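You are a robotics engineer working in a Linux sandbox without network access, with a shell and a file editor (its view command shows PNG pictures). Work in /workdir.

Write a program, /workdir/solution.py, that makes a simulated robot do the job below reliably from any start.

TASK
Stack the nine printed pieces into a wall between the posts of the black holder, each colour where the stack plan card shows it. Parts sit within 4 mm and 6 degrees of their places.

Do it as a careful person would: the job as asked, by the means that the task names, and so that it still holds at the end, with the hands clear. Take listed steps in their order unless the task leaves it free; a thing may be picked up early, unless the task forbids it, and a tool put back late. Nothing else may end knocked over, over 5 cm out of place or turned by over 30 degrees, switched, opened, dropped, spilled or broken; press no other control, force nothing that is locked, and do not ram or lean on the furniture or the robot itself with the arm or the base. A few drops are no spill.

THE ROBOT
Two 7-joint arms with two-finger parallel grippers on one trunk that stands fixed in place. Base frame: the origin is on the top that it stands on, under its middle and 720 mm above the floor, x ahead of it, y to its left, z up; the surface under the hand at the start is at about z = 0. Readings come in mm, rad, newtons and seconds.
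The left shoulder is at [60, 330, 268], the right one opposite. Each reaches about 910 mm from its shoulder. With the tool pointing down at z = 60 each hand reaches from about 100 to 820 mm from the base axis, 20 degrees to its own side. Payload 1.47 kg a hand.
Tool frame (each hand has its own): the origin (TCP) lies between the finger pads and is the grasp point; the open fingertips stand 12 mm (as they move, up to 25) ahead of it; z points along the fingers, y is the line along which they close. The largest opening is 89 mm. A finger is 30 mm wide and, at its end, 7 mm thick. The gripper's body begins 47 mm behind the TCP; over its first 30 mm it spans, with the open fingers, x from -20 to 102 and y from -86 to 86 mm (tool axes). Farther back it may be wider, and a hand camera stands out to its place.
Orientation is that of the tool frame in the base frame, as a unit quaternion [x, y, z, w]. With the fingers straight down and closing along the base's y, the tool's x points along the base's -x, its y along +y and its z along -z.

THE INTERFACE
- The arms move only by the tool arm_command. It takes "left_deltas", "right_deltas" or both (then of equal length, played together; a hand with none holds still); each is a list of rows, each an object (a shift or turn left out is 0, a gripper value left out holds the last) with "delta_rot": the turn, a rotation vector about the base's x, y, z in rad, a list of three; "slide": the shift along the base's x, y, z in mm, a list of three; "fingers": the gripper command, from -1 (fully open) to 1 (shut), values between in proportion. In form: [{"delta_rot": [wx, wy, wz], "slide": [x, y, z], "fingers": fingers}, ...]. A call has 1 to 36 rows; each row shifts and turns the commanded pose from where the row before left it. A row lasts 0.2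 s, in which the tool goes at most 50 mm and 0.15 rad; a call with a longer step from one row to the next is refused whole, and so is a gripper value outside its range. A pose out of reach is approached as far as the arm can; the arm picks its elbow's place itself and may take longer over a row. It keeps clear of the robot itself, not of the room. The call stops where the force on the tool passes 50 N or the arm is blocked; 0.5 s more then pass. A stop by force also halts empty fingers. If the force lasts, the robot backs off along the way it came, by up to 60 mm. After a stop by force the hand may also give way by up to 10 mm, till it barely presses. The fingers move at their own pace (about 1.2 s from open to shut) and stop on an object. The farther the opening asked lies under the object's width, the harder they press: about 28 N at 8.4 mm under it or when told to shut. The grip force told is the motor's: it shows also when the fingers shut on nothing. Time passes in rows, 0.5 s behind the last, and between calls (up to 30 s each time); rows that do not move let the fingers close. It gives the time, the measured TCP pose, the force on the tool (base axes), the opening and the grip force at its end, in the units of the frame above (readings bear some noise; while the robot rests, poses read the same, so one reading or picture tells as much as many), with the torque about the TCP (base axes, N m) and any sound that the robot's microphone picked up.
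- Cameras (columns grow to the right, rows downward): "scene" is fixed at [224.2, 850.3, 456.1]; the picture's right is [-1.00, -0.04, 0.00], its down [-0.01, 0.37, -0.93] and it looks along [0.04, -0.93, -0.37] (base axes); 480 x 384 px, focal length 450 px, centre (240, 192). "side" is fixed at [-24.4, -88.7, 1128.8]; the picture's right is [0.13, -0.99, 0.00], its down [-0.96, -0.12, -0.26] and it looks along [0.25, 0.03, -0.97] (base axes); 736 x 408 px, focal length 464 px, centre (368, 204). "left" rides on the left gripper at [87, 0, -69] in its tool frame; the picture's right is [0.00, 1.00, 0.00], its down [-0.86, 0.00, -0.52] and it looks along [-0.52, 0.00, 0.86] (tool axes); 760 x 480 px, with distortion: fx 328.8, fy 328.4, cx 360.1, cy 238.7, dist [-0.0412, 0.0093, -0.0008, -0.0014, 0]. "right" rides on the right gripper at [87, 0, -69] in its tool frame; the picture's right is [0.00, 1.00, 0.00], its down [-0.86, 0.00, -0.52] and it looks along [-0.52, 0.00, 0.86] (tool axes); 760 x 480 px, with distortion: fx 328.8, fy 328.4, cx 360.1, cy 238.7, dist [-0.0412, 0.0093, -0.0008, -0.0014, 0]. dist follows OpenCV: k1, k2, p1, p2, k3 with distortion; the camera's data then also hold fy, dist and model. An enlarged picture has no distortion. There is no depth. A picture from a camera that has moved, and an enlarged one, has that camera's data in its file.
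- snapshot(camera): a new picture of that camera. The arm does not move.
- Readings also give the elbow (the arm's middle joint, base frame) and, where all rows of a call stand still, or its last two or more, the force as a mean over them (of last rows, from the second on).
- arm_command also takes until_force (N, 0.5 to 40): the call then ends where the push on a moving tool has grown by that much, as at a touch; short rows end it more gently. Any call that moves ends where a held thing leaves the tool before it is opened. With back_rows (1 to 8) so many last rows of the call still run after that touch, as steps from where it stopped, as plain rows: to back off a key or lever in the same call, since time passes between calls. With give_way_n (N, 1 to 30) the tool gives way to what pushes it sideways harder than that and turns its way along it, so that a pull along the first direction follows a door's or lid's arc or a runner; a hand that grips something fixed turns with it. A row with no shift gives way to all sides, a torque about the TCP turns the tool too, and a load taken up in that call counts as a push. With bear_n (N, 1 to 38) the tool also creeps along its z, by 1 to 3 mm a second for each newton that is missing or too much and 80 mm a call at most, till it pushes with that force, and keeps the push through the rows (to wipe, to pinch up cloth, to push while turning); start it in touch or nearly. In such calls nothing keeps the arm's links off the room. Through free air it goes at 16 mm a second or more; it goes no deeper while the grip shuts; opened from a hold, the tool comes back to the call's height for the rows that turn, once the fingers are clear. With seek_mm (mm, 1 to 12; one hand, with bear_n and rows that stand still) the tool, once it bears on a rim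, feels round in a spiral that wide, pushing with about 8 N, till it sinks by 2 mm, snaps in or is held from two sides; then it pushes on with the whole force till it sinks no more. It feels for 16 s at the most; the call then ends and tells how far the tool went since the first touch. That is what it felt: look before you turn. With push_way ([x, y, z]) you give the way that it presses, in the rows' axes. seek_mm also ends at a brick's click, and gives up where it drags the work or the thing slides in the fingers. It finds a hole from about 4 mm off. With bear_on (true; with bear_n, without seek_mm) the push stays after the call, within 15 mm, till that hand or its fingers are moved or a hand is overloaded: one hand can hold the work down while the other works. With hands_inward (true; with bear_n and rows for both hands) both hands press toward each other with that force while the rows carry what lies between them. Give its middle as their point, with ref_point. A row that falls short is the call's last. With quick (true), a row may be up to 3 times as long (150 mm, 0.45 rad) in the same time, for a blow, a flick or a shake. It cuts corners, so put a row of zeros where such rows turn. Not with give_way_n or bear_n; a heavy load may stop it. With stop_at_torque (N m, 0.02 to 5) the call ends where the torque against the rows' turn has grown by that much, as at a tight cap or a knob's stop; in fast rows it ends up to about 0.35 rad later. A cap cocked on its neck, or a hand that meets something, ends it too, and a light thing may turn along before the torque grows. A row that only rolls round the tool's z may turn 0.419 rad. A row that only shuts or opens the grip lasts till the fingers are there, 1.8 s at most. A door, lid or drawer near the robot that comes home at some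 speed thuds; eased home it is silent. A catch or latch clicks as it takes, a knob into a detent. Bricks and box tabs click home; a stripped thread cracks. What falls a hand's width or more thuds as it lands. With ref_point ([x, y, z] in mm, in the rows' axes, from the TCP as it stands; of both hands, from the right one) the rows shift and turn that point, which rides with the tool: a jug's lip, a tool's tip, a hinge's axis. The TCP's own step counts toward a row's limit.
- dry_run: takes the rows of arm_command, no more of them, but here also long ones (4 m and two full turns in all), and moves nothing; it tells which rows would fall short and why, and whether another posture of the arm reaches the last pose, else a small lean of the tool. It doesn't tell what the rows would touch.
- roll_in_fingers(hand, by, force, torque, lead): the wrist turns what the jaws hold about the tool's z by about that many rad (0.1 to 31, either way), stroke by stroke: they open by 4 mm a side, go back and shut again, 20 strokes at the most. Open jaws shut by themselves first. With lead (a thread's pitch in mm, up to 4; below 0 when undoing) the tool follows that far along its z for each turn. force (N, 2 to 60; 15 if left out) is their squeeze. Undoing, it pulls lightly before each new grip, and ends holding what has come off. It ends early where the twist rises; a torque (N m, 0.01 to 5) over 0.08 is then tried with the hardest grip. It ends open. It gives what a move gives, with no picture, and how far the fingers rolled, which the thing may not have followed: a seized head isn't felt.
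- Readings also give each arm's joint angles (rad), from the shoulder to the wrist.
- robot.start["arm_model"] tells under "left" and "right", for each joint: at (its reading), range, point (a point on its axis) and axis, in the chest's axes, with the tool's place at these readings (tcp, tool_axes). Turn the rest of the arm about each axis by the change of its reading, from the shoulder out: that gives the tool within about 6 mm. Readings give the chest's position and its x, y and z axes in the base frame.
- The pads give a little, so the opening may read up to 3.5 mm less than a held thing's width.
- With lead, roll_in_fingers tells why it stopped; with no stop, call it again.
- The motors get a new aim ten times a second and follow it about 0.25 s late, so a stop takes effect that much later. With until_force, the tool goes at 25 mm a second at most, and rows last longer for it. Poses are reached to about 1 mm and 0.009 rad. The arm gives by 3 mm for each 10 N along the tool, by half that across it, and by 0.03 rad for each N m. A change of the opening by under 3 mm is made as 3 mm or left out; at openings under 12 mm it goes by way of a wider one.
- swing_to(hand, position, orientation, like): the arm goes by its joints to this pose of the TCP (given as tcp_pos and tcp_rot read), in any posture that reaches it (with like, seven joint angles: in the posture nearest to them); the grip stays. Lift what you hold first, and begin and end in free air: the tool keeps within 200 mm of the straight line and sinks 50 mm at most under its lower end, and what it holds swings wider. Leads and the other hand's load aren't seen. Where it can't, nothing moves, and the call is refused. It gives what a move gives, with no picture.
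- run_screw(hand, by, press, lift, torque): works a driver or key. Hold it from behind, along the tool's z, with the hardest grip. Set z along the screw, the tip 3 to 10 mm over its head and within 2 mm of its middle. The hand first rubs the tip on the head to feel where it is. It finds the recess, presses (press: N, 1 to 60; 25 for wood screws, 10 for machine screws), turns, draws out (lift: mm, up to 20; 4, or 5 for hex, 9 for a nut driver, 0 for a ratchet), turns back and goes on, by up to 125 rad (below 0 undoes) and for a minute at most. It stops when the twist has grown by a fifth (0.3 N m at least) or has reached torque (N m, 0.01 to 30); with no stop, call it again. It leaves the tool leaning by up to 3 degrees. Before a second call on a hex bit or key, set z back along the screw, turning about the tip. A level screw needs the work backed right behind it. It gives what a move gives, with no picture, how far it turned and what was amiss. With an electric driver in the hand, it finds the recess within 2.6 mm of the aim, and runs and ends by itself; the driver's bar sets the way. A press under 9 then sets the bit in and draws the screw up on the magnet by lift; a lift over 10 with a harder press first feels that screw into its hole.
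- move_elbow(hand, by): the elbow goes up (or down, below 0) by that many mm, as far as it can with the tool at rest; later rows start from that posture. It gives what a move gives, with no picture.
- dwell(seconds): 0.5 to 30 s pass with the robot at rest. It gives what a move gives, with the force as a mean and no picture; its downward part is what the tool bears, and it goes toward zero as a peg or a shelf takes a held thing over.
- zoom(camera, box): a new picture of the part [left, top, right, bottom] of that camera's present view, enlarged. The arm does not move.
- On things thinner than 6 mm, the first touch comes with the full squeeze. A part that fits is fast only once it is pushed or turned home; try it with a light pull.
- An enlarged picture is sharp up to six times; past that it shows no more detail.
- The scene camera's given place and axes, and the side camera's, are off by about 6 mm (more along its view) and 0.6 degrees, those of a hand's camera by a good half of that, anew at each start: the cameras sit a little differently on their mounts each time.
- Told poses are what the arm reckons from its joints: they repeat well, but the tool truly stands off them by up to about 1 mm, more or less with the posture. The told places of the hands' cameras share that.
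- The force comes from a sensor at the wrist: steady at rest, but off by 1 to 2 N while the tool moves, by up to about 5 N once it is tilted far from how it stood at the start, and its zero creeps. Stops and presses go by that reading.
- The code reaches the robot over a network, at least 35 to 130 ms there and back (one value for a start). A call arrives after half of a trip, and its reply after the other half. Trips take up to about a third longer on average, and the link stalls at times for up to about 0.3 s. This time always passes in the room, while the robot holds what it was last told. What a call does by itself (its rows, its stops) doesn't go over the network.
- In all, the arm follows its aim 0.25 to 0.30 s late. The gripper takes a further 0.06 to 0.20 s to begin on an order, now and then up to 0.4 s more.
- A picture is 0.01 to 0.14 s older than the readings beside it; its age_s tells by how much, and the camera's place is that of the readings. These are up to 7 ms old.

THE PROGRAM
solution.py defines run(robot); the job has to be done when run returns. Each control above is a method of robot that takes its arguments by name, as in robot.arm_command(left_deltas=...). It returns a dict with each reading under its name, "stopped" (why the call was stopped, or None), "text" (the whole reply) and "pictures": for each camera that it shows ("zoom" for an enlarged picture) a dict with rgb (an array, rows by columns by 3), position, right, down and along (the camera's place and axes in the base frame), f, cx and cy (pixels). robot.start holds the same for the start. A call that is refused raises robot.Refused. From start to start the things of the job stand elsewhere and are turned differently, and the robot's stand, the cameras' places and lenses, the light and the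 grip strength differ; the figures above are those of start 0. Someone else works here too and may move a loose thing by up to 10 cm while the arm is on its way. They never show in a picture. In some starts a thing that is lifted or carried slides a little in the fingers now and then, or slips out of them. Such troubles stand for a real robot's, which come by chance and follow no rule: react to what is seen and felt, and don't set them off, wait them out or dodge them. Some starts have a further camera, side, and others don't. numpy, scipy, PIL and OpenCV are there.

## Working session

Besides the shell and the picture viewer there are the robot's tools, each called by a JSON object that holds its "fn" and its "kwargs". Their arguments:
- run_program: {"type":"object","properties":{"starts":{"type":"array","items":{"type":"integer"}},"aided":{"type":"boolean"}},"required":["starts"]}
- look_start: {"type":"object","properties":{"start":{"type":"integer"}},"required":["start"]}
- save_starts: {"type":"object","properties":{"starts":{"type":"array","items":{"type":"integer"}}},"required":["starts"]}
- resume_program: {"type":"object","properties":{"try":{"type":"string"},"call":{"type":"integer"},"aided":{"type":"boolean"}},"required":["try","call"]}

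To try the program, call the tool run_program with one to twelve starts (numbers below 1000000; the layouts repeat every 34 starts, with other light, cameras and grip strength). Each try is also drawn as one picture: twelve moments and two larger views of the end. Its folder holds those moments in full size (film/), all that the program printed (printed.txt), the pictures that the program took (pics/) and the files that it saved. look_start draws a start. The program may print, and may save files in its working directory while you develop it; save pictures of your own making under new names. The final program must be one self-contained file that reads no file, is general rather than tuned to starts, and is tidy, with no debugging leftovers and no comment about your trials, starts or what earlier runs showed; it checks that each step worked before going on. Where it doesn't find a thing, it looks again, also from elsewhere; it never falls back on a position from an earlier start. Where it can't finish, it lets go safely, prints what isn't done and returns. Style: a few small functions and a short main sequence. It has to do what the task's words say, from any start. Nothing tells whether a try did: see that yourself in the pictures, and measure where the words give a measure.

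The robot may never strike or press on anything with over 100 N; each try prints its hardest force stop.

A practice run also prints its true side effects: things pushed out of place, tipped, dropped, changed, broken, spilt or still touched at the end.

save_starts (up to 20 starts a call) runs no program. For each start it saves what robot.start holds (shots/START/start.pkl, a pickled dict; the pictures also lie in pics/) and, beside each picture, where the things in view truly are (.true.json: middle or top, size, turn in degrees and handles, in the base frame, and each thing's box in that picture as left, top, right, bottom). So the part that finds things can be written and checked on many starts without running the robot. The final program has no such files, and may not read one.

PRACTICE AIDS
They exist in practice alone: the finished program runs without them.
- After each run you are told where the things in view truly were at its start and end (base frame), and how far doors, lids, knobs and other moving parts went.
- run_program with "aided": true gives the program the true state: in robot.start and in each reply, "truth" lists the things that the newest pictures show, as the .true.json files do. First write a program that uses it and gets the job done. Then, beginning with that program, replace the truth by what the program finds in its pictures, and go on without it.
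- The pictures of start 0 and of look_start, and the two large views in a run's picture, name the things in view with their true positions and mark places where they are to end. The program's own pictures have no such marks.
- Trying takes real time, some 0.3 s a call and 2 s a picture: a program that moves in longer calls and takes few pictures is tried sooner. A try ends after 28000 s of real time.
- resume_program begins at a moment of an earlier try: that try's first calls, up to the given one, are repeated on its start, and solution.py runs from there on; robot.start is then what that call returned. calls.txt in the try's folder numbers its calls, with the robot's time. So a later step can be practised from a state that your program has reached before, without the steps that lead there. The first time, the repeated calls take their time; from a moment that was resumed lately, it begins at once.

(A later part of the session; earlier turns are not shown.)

View /workdir/dev/side_0.png

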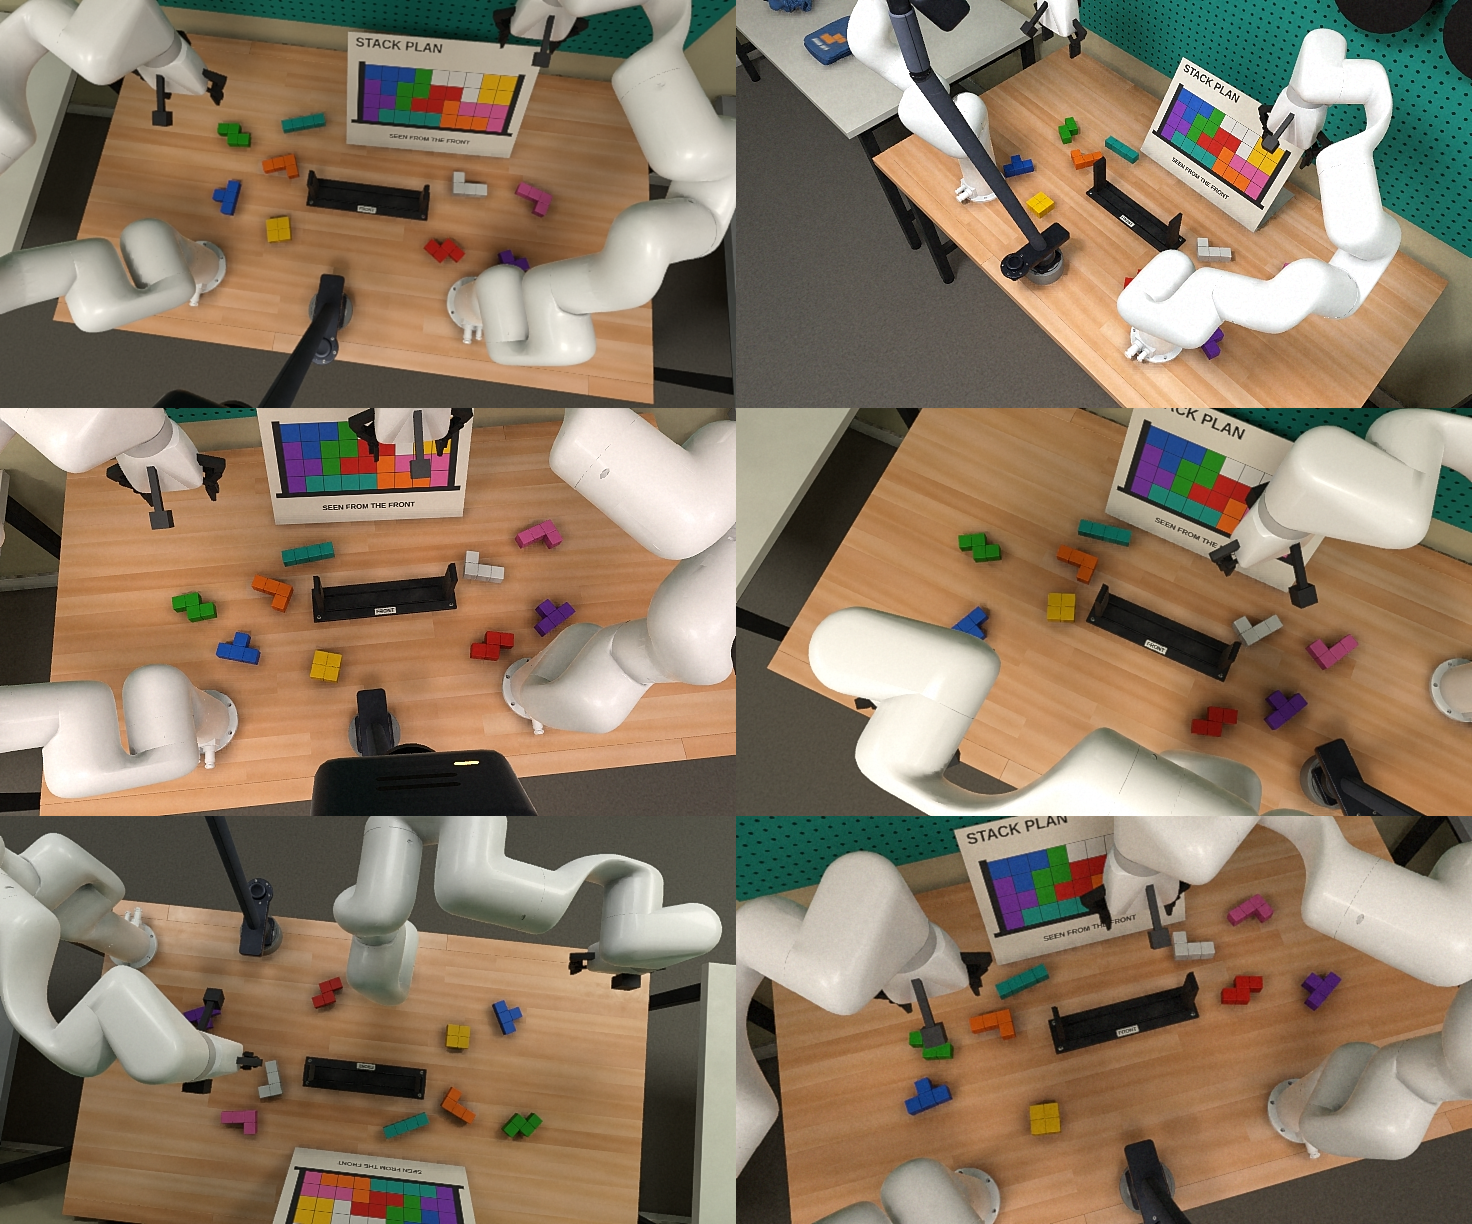

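View /workdir/dev/side_6.png

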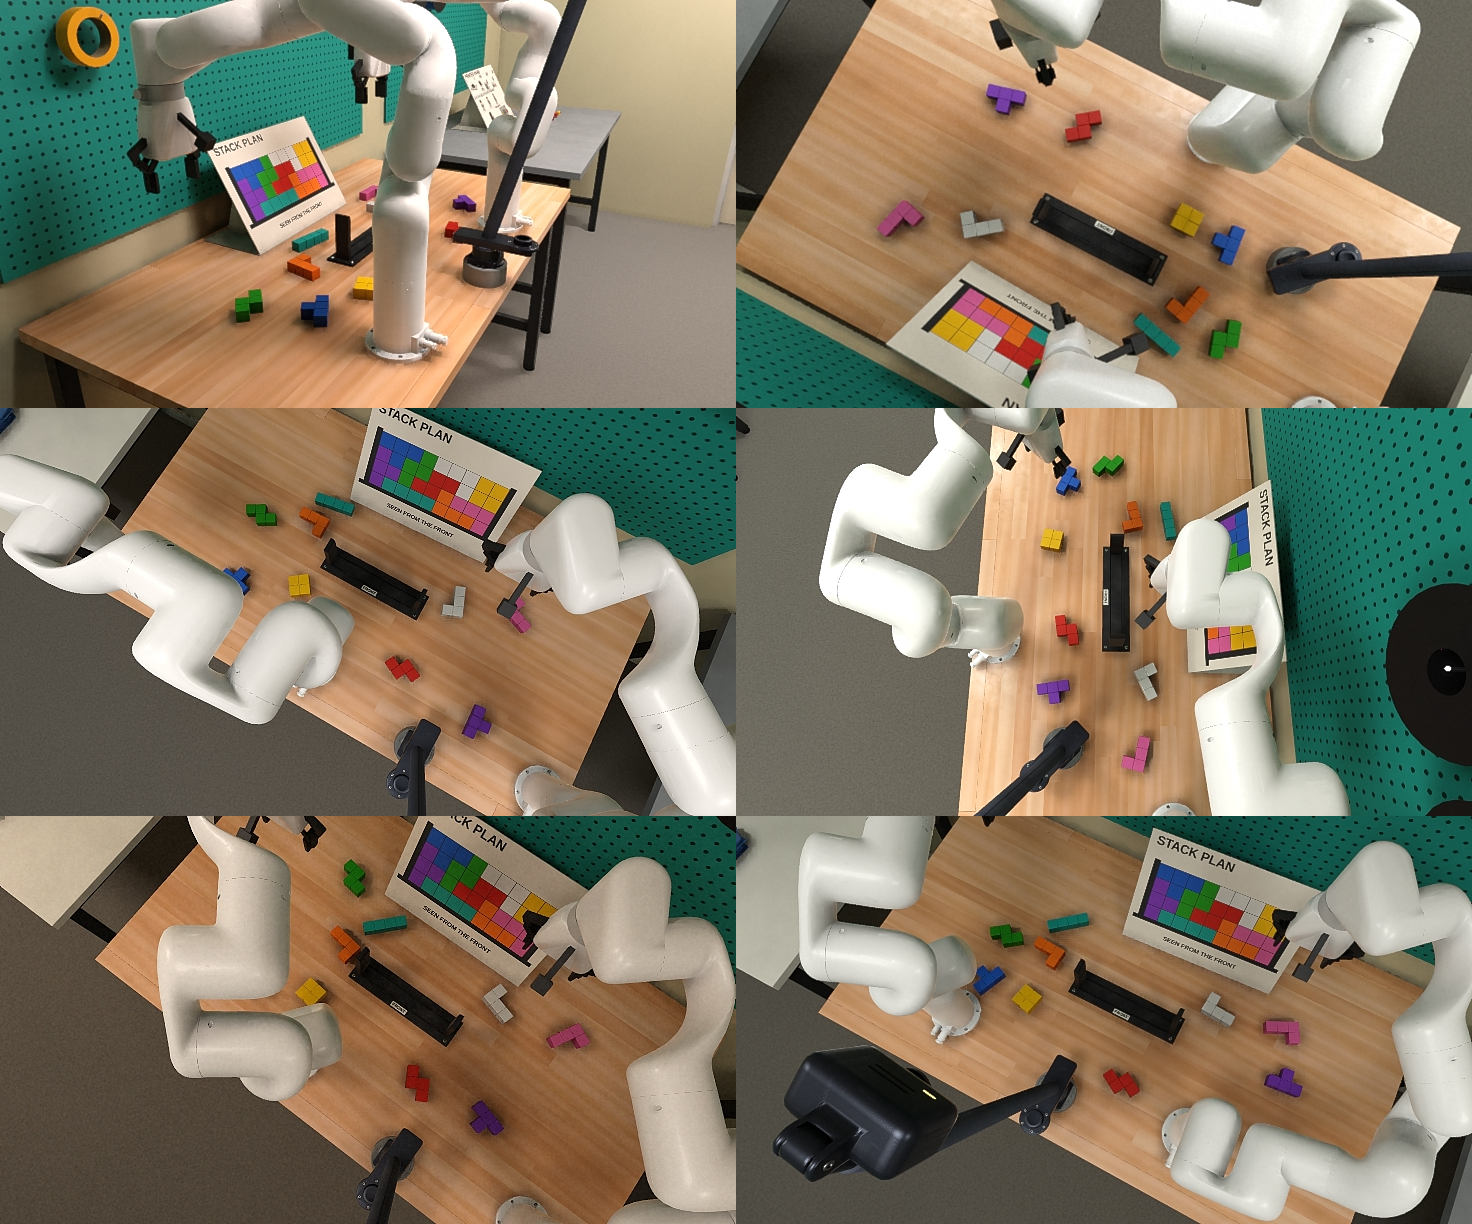

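```bash
cd /workdir && python3 -c "
import cv2, numpy as np
ims=[cv2.resize(cv2.imread(f'shots/{s}/pics/000_side.png'),(490,272),interpolation=cv2.INTER_AREA) for s in range(12,34)]
while len(ims)<24: ims.append(np.zeros_like(ims[0]))
cv2.imwrite('dev/side_rest.png',np.vstack([np.hstack(ims[i:i+4]) for i in range(0,24,4)]))
import pickle,json,glob
for s in range(19,34):
    d=pickle.load(open(f'shots/{s}/start.pkl','rb'))
    th={}
    for f in glob.glob(f'shots/{s}/pics/*.true.json'):
        for t in json.load(open(f))['things']: th[t['name']]=t
    print(s,list(d['pictures']),d['left_tcp_pos'],d['left_tcp_rot'],d['right_tcp_pos'],d['right_tcp_rot'])
    print('   ',' '.join('%s(%d,%d,%d)'%(n.split()[0],t['centre'][0],t['centre'][1],t['yaw']) for n,t in th.items()))
"
```

```text
19 ['scene', 'right', 'left', 'side'] [395.8, 240.0, 319.6] [0.0, 1.0, 0.0, 0.002] [382.7, -83.7, 370.5] [0.001, 1.0, 0.0, 0.0]
    teal(432,192,-103) purple(209,-405,-25) orange(335,165,-128) pink(436,-414,93) red(347,-302,-11) green(351,298,2) blue(208,240,71) white(402,-194,89) yellow(111,171,-111) stack(558,-108,-88) tape(656,410,-90)
20 ['scene', 'right', 'left', 'side'] [315.6, 450.6, 402.1] [0.0, 1.0, 0.0, 0.0] [385.6, 68.0, 332.2] [0.0, 1.0, 0.0, 0.0]
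    teal(551,165,-123) purple(138,-14,130) orange(572,344,40) pink(240,-77,-177) red(194,103,-147) green(750,346,-51) blue(549,511,-30) white(367,15,157) yellow(491,419,-89) stack(572,-26,-136)
21 ['scene', 'right', 'left', 'side'] [352.0, 300.7, 348.1] [0.001, 1.0, 0.0, 0.0] [317.2, -48.5, 398.5] [0.001, 1.0, 0.0, 0.0]
    teal(392,54,-60) purple(199,-432,-21) orange(310,176,70) pink(382,-420,127) red(186,-227,-54) green(347,312,-27) blue(222,342,113) white(339,-284,-148) yellow(185,218,-112) stack(561,-81,-88)
22 ['scene', 'right', 'left', 'side'] [415.8, 487.6, 311.7] [0.001, 1.0, 0.0, 0.0] [498.8, -31.2, 347.1] [0.001, 1.0, 0.0, 0.0]
    teal(494,183,-87) purple(268,-442,25) orange(377,183,-73) pink(406,-439,-91) red(190,-175,-85) green(440,320,29) blue(210,336,102) white(401,-312,-109) yellow(241,220,111) stack(626,-72,-90)
23 ['scene', 'right', 'left', 'side'] [374.1, 520.6, 349.5] [0.0, 1.0, 0.0, 0.0] [462.4, 25.8, 301.7] [0.0, 1.0, 0.0, 0.0]
    teal(454,317,88) purple(206,-170,-24) orange(360,432,62) pink(414,-196,-84) red(169,42,-64) green(453,512,-8) blue(247,546,62) white(451,36,104) yellow(197,372,-90) stack(627,178,-90) filament(706,-70,-90)
24 ['scene', 'right', 'left', 'side'] [377.1, 268.1, 322.4] [0.0, 1.0, 0.001, 0.0] [455.5, -77.3, 393.7] [0.0, 1.0, -0.002, 0.001]
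    teal(426,117,84) purple(199,-340,23) orange(357,197,93) pink(418,-476,-162) red(199,-194,-58) green(455,389,-112) blue(214,200,86) white(388,-315,96) yellow(215,79,-33) stack(626,-50,-90) tape(706,410,-90) filament(706,-320,-90)
25 ['scene', 'right', 'left', 'side'] [414.8, 332.4, 391.2] [0.002, 1.0, 0.0, 0.0] [462.8, 9.7, 306.1] [0.0, 1.0, 0.0, 0.0]
    teal(413,77,-84) purple(292,-352,-141) orange(347,194,94) pink(439,-437,-105) red(201,-169,-168) green(478,289,-3) blue(277,337,-26) white(410,-306,67) yellow(226,218,-90) stack(611,-38,-88)
26 ['scene', 'right', 'left', 'side'] [336.8, 200.5, 364.8] [-0.001, 1.0, -0.002, 0.0] [388.7, -44.3, 323.8] [0.0, 1.0, 0.001, 0.0]
    teal(451,97,-119) purple(164,-403,-2) orange(393,223,91) pink(481,-417,14) red(160,-129,145) green(306,335,44) blue(294,195,114) white(442,-285,74) yellow(179,93,-63) stack(608,-116,-92)
27 ['scene', 'right', 'left', 'side'] [375.8, 320.7, 363.2] [0.001, 1.0, 0.0, 0.0] [381.4, -88.9, 331.8] [0.001, 1.0, 0.0, 0.0]
    teal(471,105,-92) purple(327,-473,-29) orange(396,158,77) pink(425,-408,-93) red(199,-252,-82) green(503,253,-3) blue(193,312,-83) white(459,-254,92) yellow(288,207,-91) stack(617,-77,-93)
28 ['scene', 'right', 'left', 'side'] [374.9, 271.3, 299.3] [0.001, 1.0, 0.0, 0.0] [385.5, -68.4, 351.2] [0.0, 1.0, 0.0, 0.0]
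    teal(455,177,-91) purple(226,-358,168) orange(367,168,79) pink(437,-418,-80) red(136,-148,-131) green(367,356,-23) blue(155,194,85) white(419,-275,51) yellow(208,86,-109) stack(615,-36,-87)
29 ['scene', 'right', 'left', 'side'] [419.3, 484.7, 292.4] [0.0, 1.0, 0.0, 0.0] [318.9, 31.2, 394.1] [0.0, 1.0, 0.0, 0.0]
    teal(599,279,-145) purple(139,28,-48) orange(569,353,35) pink(240,-100,113) red(119,157,66) green(680,471,-71) blue(442,570,-121) white(281,14,76) yellow(431,409,-147)
30 ['scene', 'right', 'left', 'side'] [349.8, 486.8, 392.2] [-0.001, 1.0, 0.002, -0.002] [316.6, 48.9, 386.2] [0.0, 1.0, 0.0, 0.0]
    teal(491,488,-70) purple(126,-29,-142) orange(387,529,98) pink(440,-131,-96) red(205,219,-84) green(328,687,-111) blue(223,701,100) white(443,165,45) yellow(191,473,-43) stack(612,177,-91)
31 ['scene', 'right', 'left', 'side'] [363.9, 527.5, 346.7] [-0.002, 1.0, 0.0, 0.0] [390.1, 35.1, 332.8] [0.0, 1.0, 0.0, 0.001]
    teal(586,205,-141) purple(55,131,-68) orange(575,318,44) pink(169,-126,-134) red(178,31,-108) green(673,399,-93) blue(527,514,-93) white(319,13,9) yellow(365,390,-122) stack(539,-39,-137) filament(450,-266,-135)
32 ['scene', 'right', 'left', 'side'] [377.3, 267.9, 327.1] [0.0, 1.0, 0.0, 0.0] [317.5, -43.2, 384.1] [0.001, 1.0, 0.0, 0.0]
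    teal(457,130,-57) purple(141,-429,35) orange(346,186,82) pink(341,-443,158) red(105,-173,102) green(219,362,-126) blue(248,219,78) white(346,-271,-94) yellow(102,83,-73) stack(497,-163,-88) tape(656,410,-90)
33 ['scene', 'right', 'left', 'side'] [371.7, 275.9, 399.7] [0.0, 1.0, 0.0, 0.001] [390.1, -34.8, 301.0] [0.0, 1.0, 0.0, 0.001]
    teal(372,119,-85) purple(199,-340,44) orange(290,166,54) pink(331,-416,-112) red(87,-189,-112) green(205,356,14) blue(143,245,-86) white(312,-291,108) yellow(100,149,-179) stack(511,-48,-90)
```

View /workdir/dev/side_rest.png

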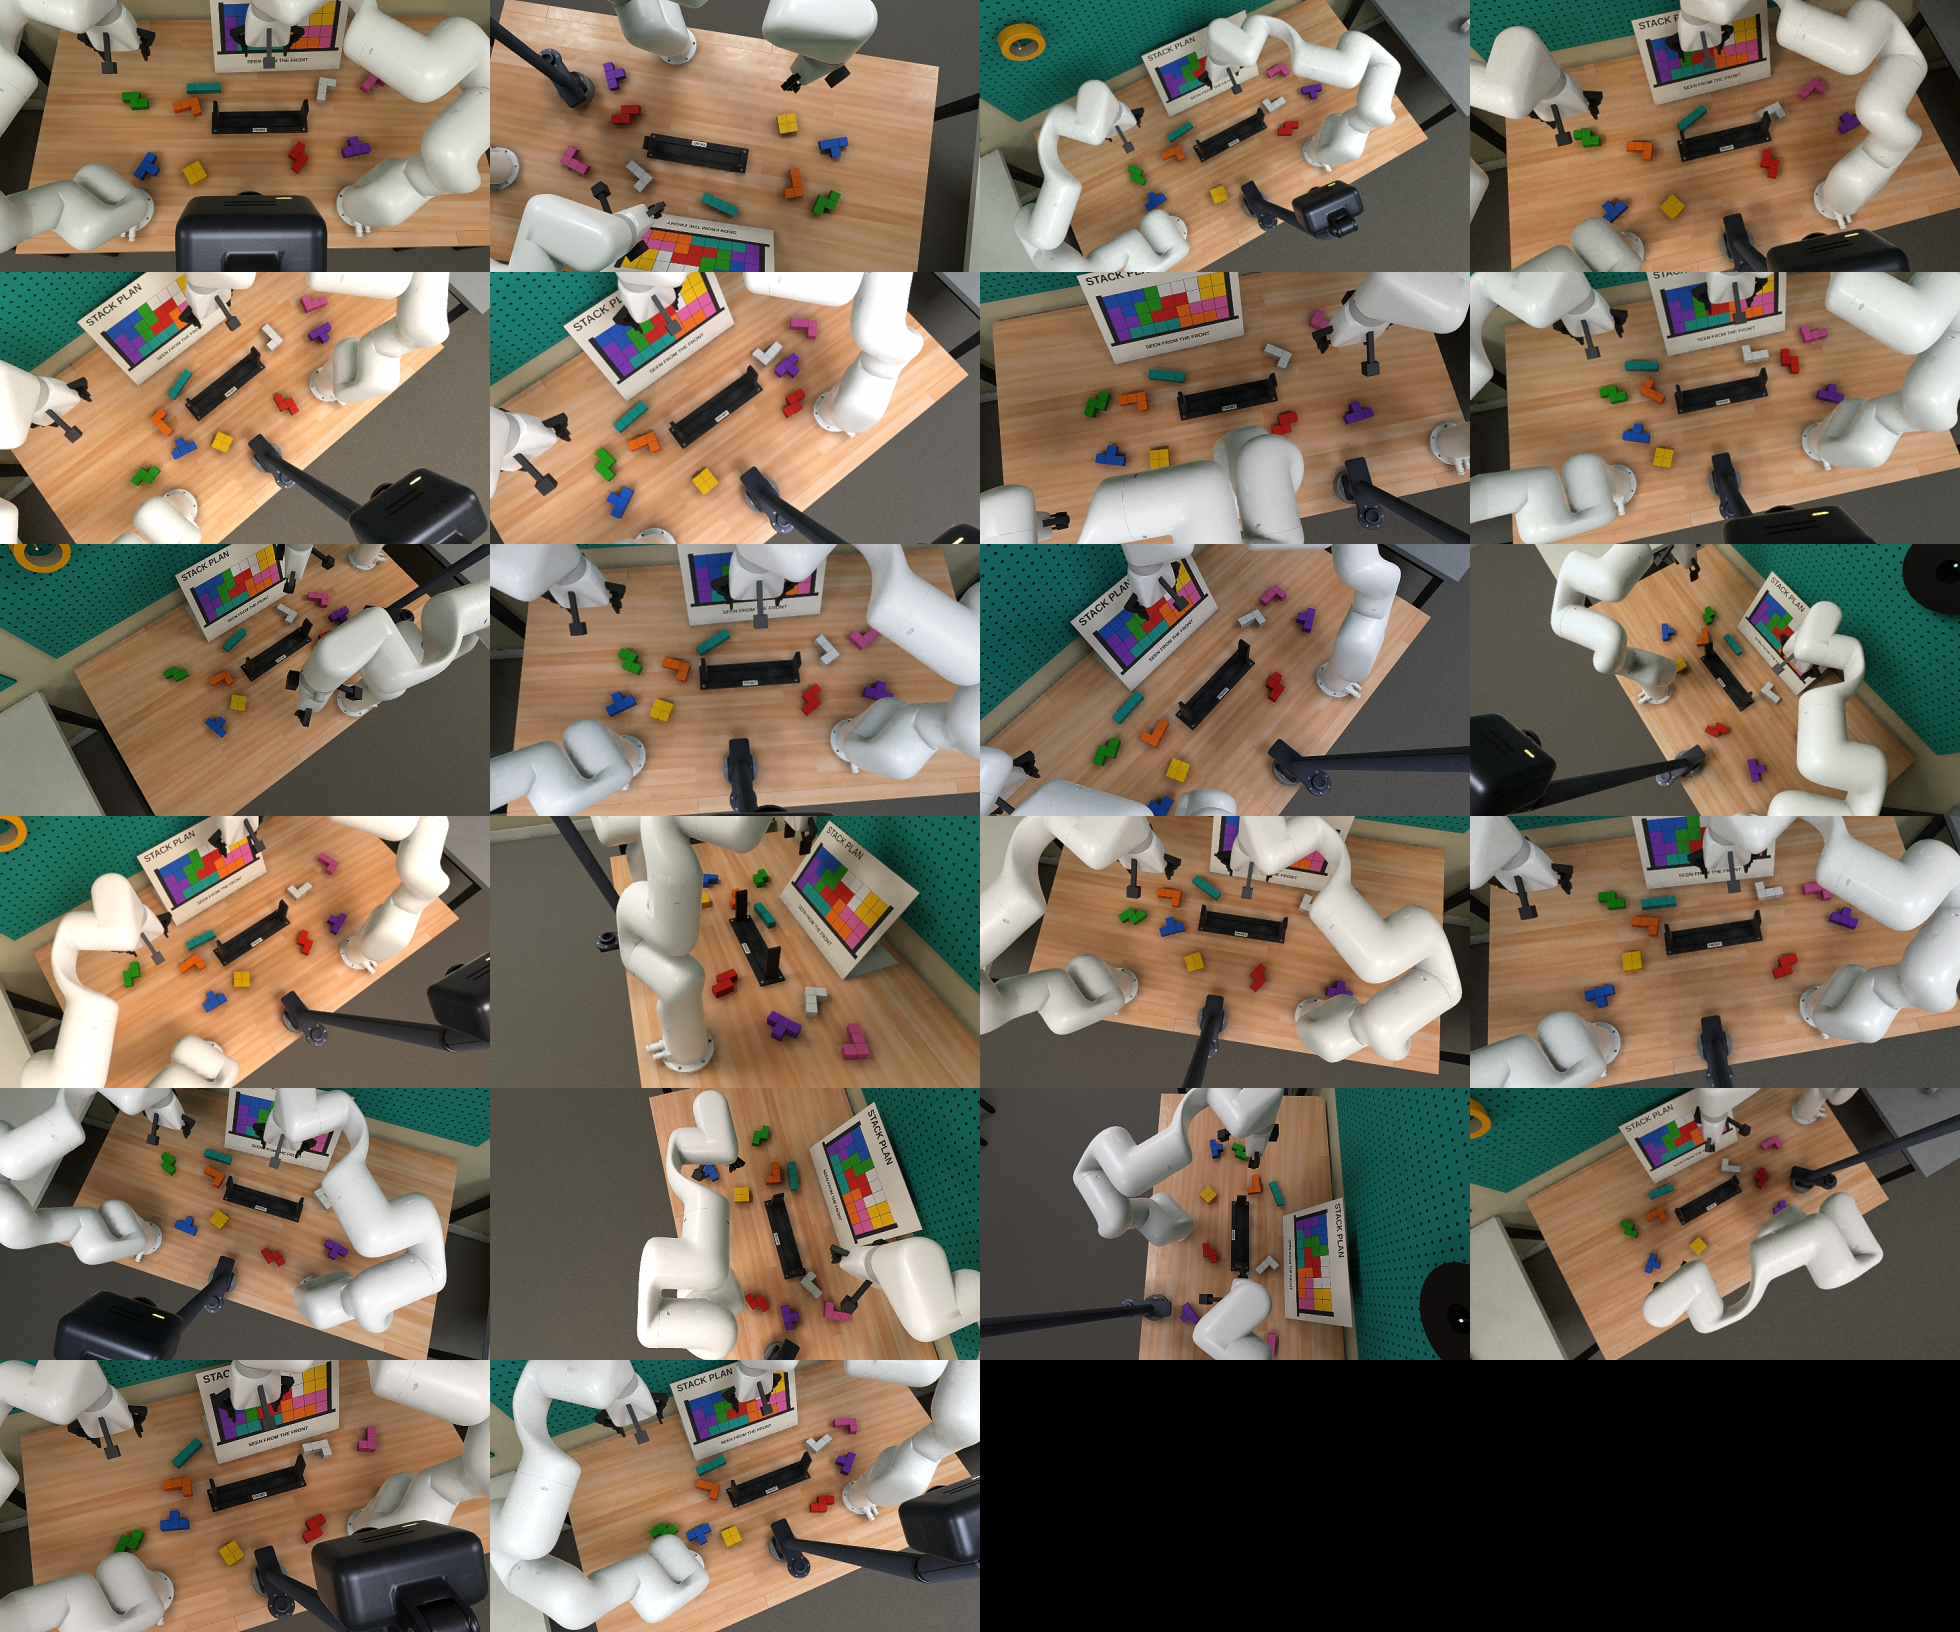

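```bash
cd /workdir && cat > dev/base.py <<'EOF'
import numpy as np, pickle, time
from scipy.spatial.transform import Rotation as Rot
def pose(r,h): return np.array(r[h+'_tcp_pos'],float), Rot.from_quat(r[h+'_tcp_rot']).as_matrix()
def down(yaw,tilt=0):
    return (Rot.from_euler('z',yaw,degrees=True)*Rot.from_euler('y',180+tilt,degrees=True)).as_matrix()
def rows_to(p0,R0,p,R,f=None,step=40,turn=0.13):
    w=Rot.from_matrix(R@R0.T).as_rotvec(); d=np.array(p,float)-p0
    n=max(1,int(np.ceil(max(np.linalg.norm(d)/step,np.linalg.norm(w)/turn))))
    row={'slide':(d/n).tolist(),'delta_rot':(w/n).tolist()}
    if f is not None: row['fingers']=f
    return [dict(row) for _ in range(n)]
class B:
    def __init__(s,robot): s.r=robot; s.last=robot.start; s.log=[]
    def go(s,h,p,R,f=None,step=40,**k):
        p0,R0=pose(s.last,h); t=time.time()
        s.last=s.r.arm_command(**{h+'_deltas':rows_to(p0,R0,p,R,f,step)},**k)
        p1,R1=pose(s.last,h)
        print('go',h,np.round(p,1),'err',np.round(p1-p,2),np.round(Rot.from_matrix(R1@R.T).as_rotvec(),4),s.last['stopped'],list(s.last.get('pictures',{})),'t',s.last['time_s'],'real %.1f'%(time.time()-t))
        return s.last
    def snap(s,c,box=None,tag=''):
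        t=time.time()
        r=s.r.snapshot(camera=c) if box is None else s.r.zoom(camera=c,box=box)
        p=list(r['pictures'].values())[0]
        s.log.append((tag,c,p,{k:v for k,v in s.last.items() if k!='pictures'},r.get('truth')))
        print('snap',c,box,p['rgb'].shape,'real %.1f'%(time.time()-t))
        return r
    def save(s): pickle.dump(s.log,open('log.pkl','wb'))
EOF
cat dev/base.py > solution.py; cat >> solution.py <<'EOF'
def run(robot):
    b=B(robot)
    r=b.go('left',[340,150,250],down(0))
    print(r['text']); print(r.keys())
    r=b.snap('left'); print(r['text']); print(r.keys())
    b.go('left',[340,-40,220],down(0,20))
    b.snap('left')
    r=b.snap('left',[380,100,700,330]); print(r['text']); print({k:v for k,v in r['pictures']['zoom'].items() if k!='rgb'})
    b.go('left',[330,20,200],down(-60,0))
    b.snap('left')
    b.go('left',[330,180,110],down(0,0))
    b.snap('left')
    b.snap('left',[260,150,460,350])
    r=robot.dry_run(left_deltas=[{'slide':[0,0,100]},{'slide':[600,0,0]}]); print(r)
    r=robot.dry_run(left_deltas=[{'slide':[0,0,100]},{'slide':[-170,100,0]},{'slide':[0,0,-180]}]); print(r)
    r=robot.dry_run(left_deltas=[{'slide':[0,0,100]},{'delta_rot':[0,0,3]},{'delta_rot':[0,0,3]}]); print(r)
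    b.go('left',[300,120,300],down(-90,-50))
    b.go('right',[400,-330,400],down(0,0))
    b.go('right',[300,-150,300],down(0,0))
    b.snap('left')
    b.go('right',[300,-150,300],down(90,0))
    b.snap('left')
    for f in (-0.5,0,0.4,0.8):
        r=robot.arm_command(right_deltas=[{'fingers':f}]); print(f,r['right_gripper_width'],r['right_gripper_force'],r['time_s']); b.last=r
        if f==0.4: b.snap('left')
    b.save()
EOF
```

```text
(no output)
```

{"fn": "run_program", "kwargs": {"starts": [0], "aided": true}}

```text
start 0: the program ran to its end; ended at 24 s after 24 calls; force stops 0; side effects: none; picture: runs/003_start0/film.png
truly, at the start (base frame, mm): teal straight piece middle [460.0, 143.0, 14.0], turned -71.0 degrees; purple t-shaped piece middle [166.0, -403.0, 14.0], turned 24.0 degrees; orange l-shaped piece middle [328.0, 180.0, 14.0], turned 111.0 degrees; pink l-shaped piece middle [330.0, -452.0, 14.0], turned -109.0 degrees; red zigzag piece middle [174.0, -249.0, 14.0], turned -126.0 degrees; green zigzag piece middle [404.0, 315.0, 14.0], turned 5.0 degrees; blue t-shaped piece middle [238.0, 303.0, 14.0], turned 177.0 degrees; white l-shaped piece middle [349.0, -296.0, 14.0], turned 94.0 degrees; yellow square piece middle [173.0, 156.0, 14.0], turned 16.0 degrees; stack plan card middle [525.0, -181.0, 133.0], turned -88.0 degrees
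truly, at the end (base frame, mm): teal straight piece middle [460.0, 143.0, 14.0], turned -71.0 degrees; purple t-shaped piece middle [166.0, -403.0, 14.0], turned 24.0 degrees; orange l-shaped piece middle [328.0, 180.0, 14.0], turned 111.0 degrees; pink l-shaped piece middle [330.0, -452.0, 14.0], turned -109.0 degrees; red zigzag piece middle [174.0, -249.0, 14.0], turned -126.0 degrees; green zigzag piece middle [404.0, 315.0, 14.0], turned 5.0 degrees; blue t-shaped piece middle [238.0, 303.0, 14.0], turned 177.0 degrees; white l-shaped piece middle [349.0, -296.0, 14.0], turned 94.0 degrees; yellow square piece middle [173.0, 156.0, 14.0], turned 16.0 degrees; stack plan card middle [525.0, -181.0, 133.0], turned -88.0 degrees
83.0, 55.0, 27.0], 'yaw': 94.0, 'tilt': 0, 'foot_top_z': [0.0, 27.0]}, {'name': 'yellow square piece', 'centre': [173.0, 156.0, 14.0], 'size': [55.0, 55.0, 27.0], 'yaw': 16.0, 'tilt': 0, 'foot_top_z': [0.0, 27.0]}, {'name': 'stack plan card', 'centre': [525.0, -181.0, 133.0], 'size': [420.0, 193.0, 265.0], 'yaw': -88.0, 'tilt': 0, 'foot_top_z': [0.0, 265.0]}], 'pictures': {}}
{'stopped': None, 'text': 'every row is in reach', 'every row is in reach': '', 'truth': [{'name': 'teal straight piece', 'centre': [460.0, 143.0, 14.0], 'size': [111.0, 27.0, 27.0], 'yaw': -71.0, 'tilt': 0, 'foot_top_z': [0.0, 27.0]}, {'name': 'purple t-shaped piece', 'centre': [166.0, -403.0, 14.0], 'size': [55.0, 83.0, 27.0], 'yaw': 24.0, 'tilt': 0, 'foot_top_z': [0.0, 27.0]}, {'name': 'orange l-shaped piece', 'centre': [328.0, 180.0, 14.0], 'size': [83.0, 55.0, 27.0], 'yaw': 111.0, 'tilt': 0, 'foot_top_z': [0.0, 27.0]}, {'name': 'pink l-shaped piece', 'centre': [330.0, -452.0, 14.0], 'size': [83.0, 55.0, 27.0], 'yaw': -109.0, 'tilt': 0, 'foot_top_z': [0.0, 27.0]},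 {'name': 'red zigzag piece', 'centre': [174.0, -249.0, 14.0], 'size': [83.0, 55.0, 27.0], 'yaw': -126.0, 'tilt': 0, 'foot_top_z': [0.0, 27.0]}, {'name': 'green zigzag piece', 'centre': [404.0, 315.0, 14.0], 'size': [55.0, 83.0, 27.0], 'yaw': 5.0, 'tilt': 0, 'foot_top_z': [0.0, 27.0]}, {'name': 'blue t-shaped piece', 'centre': [238.0, 303.0, 14.0], 'size': [83.0, 55.0, 27.0], 'yaw': 177.0, 'tilt': 0, 'foot_top_z': [0.0, 27.0]}, {'name': 'white l-shaped piece', 'centre': [349.0, -296.0, 14.0], 'size': [83.0, 55.0, 27.0], 'yaw': 94.0, 'tilt': 0, 'foot_top_z': [0.0, 27.0]}, {'name': 'yellow square piece', 'centre': [173.0, 156.0, 14.0], 'size': [55.0, 55.0, 27.0], 'yaw': 16.0, 'tilt': 0, 'foot_top_z': [0.0, 27.0]}, {'name': 'stack plan card', 'centre': [525.0, -181.0, 133.0], 'size': [420.0, 193.0, 265.0], 'yaw': -88.0, 'tilt': 0, 'foot_top_z': [0.0, 265.0]}], 'pictures': {}}
go left [300 120 300] err [  3.9   7.7 -26.4] [0.0972 0.0977 0.2063] None [] t 12.1 real 1.9
go right [ 400 -330  400] err [ 0.2  0.  -0.7] [ 0.    -0.006 -0.004] None [] t 13.7 real 1.3
go right [ 300 -150  300] err [-0.4  0.4 -0.1] [-0.004  0.006  0.006] None [] t 15.7 real 1.0
snap left None (480, 760, 3) real 1.2
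go right [ 300 -150  300] err [0.1 0.6 0.4] [-0.      0.0057  0.0057] None [] t 18.9 real 1.7
snap left None (480, 760, 3) real 1.3
-0.5 66.8 0.0 20.2
0 44.0 0.0 21.4
0.4 26.8 0.1 22.6
snap left None (480, 760, 3) real 1.1
0.8 8.0 0.1 23.9
```

```bash
cd /workdir && ls runs runs/003_start0 runs/003_start0/pics runs/003_start0/film; sed -e "s/'truth'.*//" runs/003_start0/printed.txt | cut -c1-600 | head -70; cat runs/003_start0/calls.txt | cut -c1-200 | head -8
```

```text
runs:
003_start0

runs/003_start0:
calls.txt
film
film.png
log.pkl
pics
printed.txt
solution.py

runs/003_start0/film:
00_0s.png
01_0s.png
02_6s.png
03_6s.png
04_6s.png
05_12s.png
06_12s.png
07_19s.png
08_19s.png
09_19s.png
10_24s.png
11_24s.png

runs/003_start0/pics:
000_left.json
000_left.png
000_right.json
000_right.png
000_scene.json
000_scene.png
000_side.json
000_side.png
002_left.json
002_left.png
004_left.json
004_left.png
005_zoom.json
005_zoom.png
008_left.json
008_left.png
010_left.json
010_left.png
011_zoom.json
011_zoom.png
019_left.json
019_left.png
022_left.json
022_left.png
026_left.json
026_left.png
go left [340 150 250] err [-0.3 -0.3 -0.1] [0.004 0.002 0.002] None [] t 1.6 real 0.9
time_s: 1.6
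left_tcp_pos: [339.7, 149.7, 249.9]
left_tcp_rot: [-0.001, 1.0, 0.002, -0.001]
left_wrist_force: [0.1, -0.1, 0.1]
left_ft_torque: [0.0, 0.02, 0.0]
left_gripper_width: 88.8
left_gripper_force: 0.1
left_joint angles: [1.073, -0.532, -0.424, 2.426, -0.225, 1.22, -2.358]
left_elbow: [28.0, 434.9, 545.0]
right_tcp_pos: [549.7, -330.1, 329.9]
right_tcp_rot: [0.001, 1.0, 0.0, 0.001]
right_wrist_force: [-0.2, 0.0, 0.0]
right_ft_torque: [0.0, -0.03, 0.0]
right_gripper_width: 88.8
right_gripper_force: 0.0
right_joint angles: [1.808, -0.485, -1.487, 1.684, -0.485, 1.506, -2.775]
right_elbow: [141.9, -447.3, 529.0]
left joints allow a turn about the tool's z of: [1.745, -6.283]
chest position: [0.0, 0.0, 268.0]
chest axes: [[1.0, 0.0, 0.0], [0.0, 1.0, 0.0], [0.0, 0.0, 1.0]]
dict_keys(['stopped', 'text', 'time_s', 'left_tcp_pos', 'left_tcp_rot', 'left_wrist_force', 'left_ft_torque', 'left_gripper_width', 'left_gripper_force', 'left_joint angles', 'left_elbow', 'right_tcp_pos', 'right_tcp_rot', 'right_wrist_force', 'right_ft_torque', 'right_gripper_width', 'right_gripper_force', 'right_joint angles', 'right_elbow', "left joints allow a turn about the tool's z of", 'chest position', 'chest axes', 
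snap left None (480, 760, 3) real 1.1
taken
dict_keys(['stopped', 'text', 'taken', 
go left [340 -40 220] err [ 0.1 -0.1 -0.1] [ 0.     -0.0013  0.    ] None [] t 3.4 real 1.0
snap left None (480, 760, 3) real 1.1
snap left [380, 100, 700, 330] (479, 760, 3) real 0.8
2.00 times; it has an f, cx and cy of its own
{'position': array([281. , -40.4, 314.9]), 'right': array([ 0.0017,  1.    , -0.0036]), 'down': array([ 9.804e-01, -9.000e-04,  1.967e-01]), 'along': array([ 0.1967, -0.0038, -0.9805]), 'f': 656.1, 'cx': 5.7, 'cy': 288.1, 'age_s': 0.035}
go left [330  20 200] err [0.6 0.9 0.3] [-0.0069  0.004  -0.0028] None [] t 6.2 real 1.4
snap left None (480, 760, 3) real 1.4
go left [330 180 110] err [-0.5 -0.1  1.1] [-0.002  0.004 -0.002] None [] t 8.6 real 1.3
snap left None (480, 760, 3) real 1.1
snap left [260, 150, 460, 350] (479, 760, 3) real 0.8
{'stopped': None, 'text': 'left hand would fall short: row 2 (row 2: joint 1 at its end (1 is at the shoulder); short by 196.0 mm and 0.0 rad; no clear posture reaches the last pose from here)', 'left hand would fall short': 'row 2 (row 2: joint 1 at its end (1 is at the shoulder); short by 196.0 mm and 0.0 rad; no clear posture reaches the last pose from here)', 
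{'stopped': None, 'text': "left hand would fall short: row 2, 3 (row 2: the arm would meet the robot's body; short by 42.0 mm and 0.0 rad; no clear posture reaches the last pose from here; it does with the tool turned by [0.524, 0.0, 0.0] rad about the base axes)", 'left hand would fall short': "row 2, 3 (row 2: the arm would meet the robot's body; short by 42.0 mm and 0.0 rad; no clear posture reaches the last pose from here; it does with the tool turned by [0.524, 0.0, 0.0] rad about the base axes)", 
{'stopped': None, 'text': 'every row is in reach', 'every row is in reach': '', 
go left [300 120 300] err [  3.9   7.7 -26.4] [0.0972 0.0977 0.2063] None [] t 12.1 real 1.9
go right [ 400 -330  400] err [ 0.2  0.  -0.7] [ 0.    -0.006 -0.004] None [] t 13.7 real 1.3
go right [ 300 -150  300] err [-0.4  0.4 -0.1] [-0.004  0.006  0.006] None [] t 15.7 real 1.0
snap left None (480, 760, 3) real 1.2
go right [ 300 -150  300] err [0.1 0.6 0.4] [-0.      0.0057  0.0057] None [] t 18.9 real 1.7
snap left None (480, 760, 3) real 1.3
-0.5 66.8 0.0 20.2
0 44.0 0.0 21.4
0.4 26.8 0.1 22.6
snap left None (480, 760, 3) real 1.1
0.8 8.0 0.1 23.9
1 1.6 s arm_command
2 1.7 s snapshot
3 3.4 s arm_command
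4 3.4 s snapshot
5 3.5 s zoom
6 6.2 s arm_command
7 6.2 s snapshot
8 8.6 s arm_command
```

```bash
cd /workdir && cat > dev/mont.py <<'EOF'
import sys,cv2,numpy as np
# usage: mont.py out cols width files...
out,cols,w=sys.argv[1],int(sys.argv[2]),int(sys.argv[3])
ims=[cv2.imread(f) for f in sys.argv[4:]]
ims=[cv2.resize(i,(w,int(i.shape[0]*w/i.shape[1])),interpolation=cv2.INTER_AREA) for i in ims]
h=max(i.shape[0] for i in ims)
ims=[np.pad(i,((0,h-i.shape[0]),(0,0),(0,0))) for i in ims]
while len(ims)%cols: ims.append(np.zeros_like(ims[0]))
cv2.imwrite(out,np.vstack([np.hstack(ims[i:i+cols]) for i in range(0,len(ims),cols)]))
EOF
cd runs/003_start0/pics; python3 /workdir/dev/mont.py /workdir/dev/m.png 2 760 002_left.png 004_left.png 005_zoom.png 008_left.png 010_left.png 011_zoom.png 019_left.png 026_left.png
```

```text
(no output)
```

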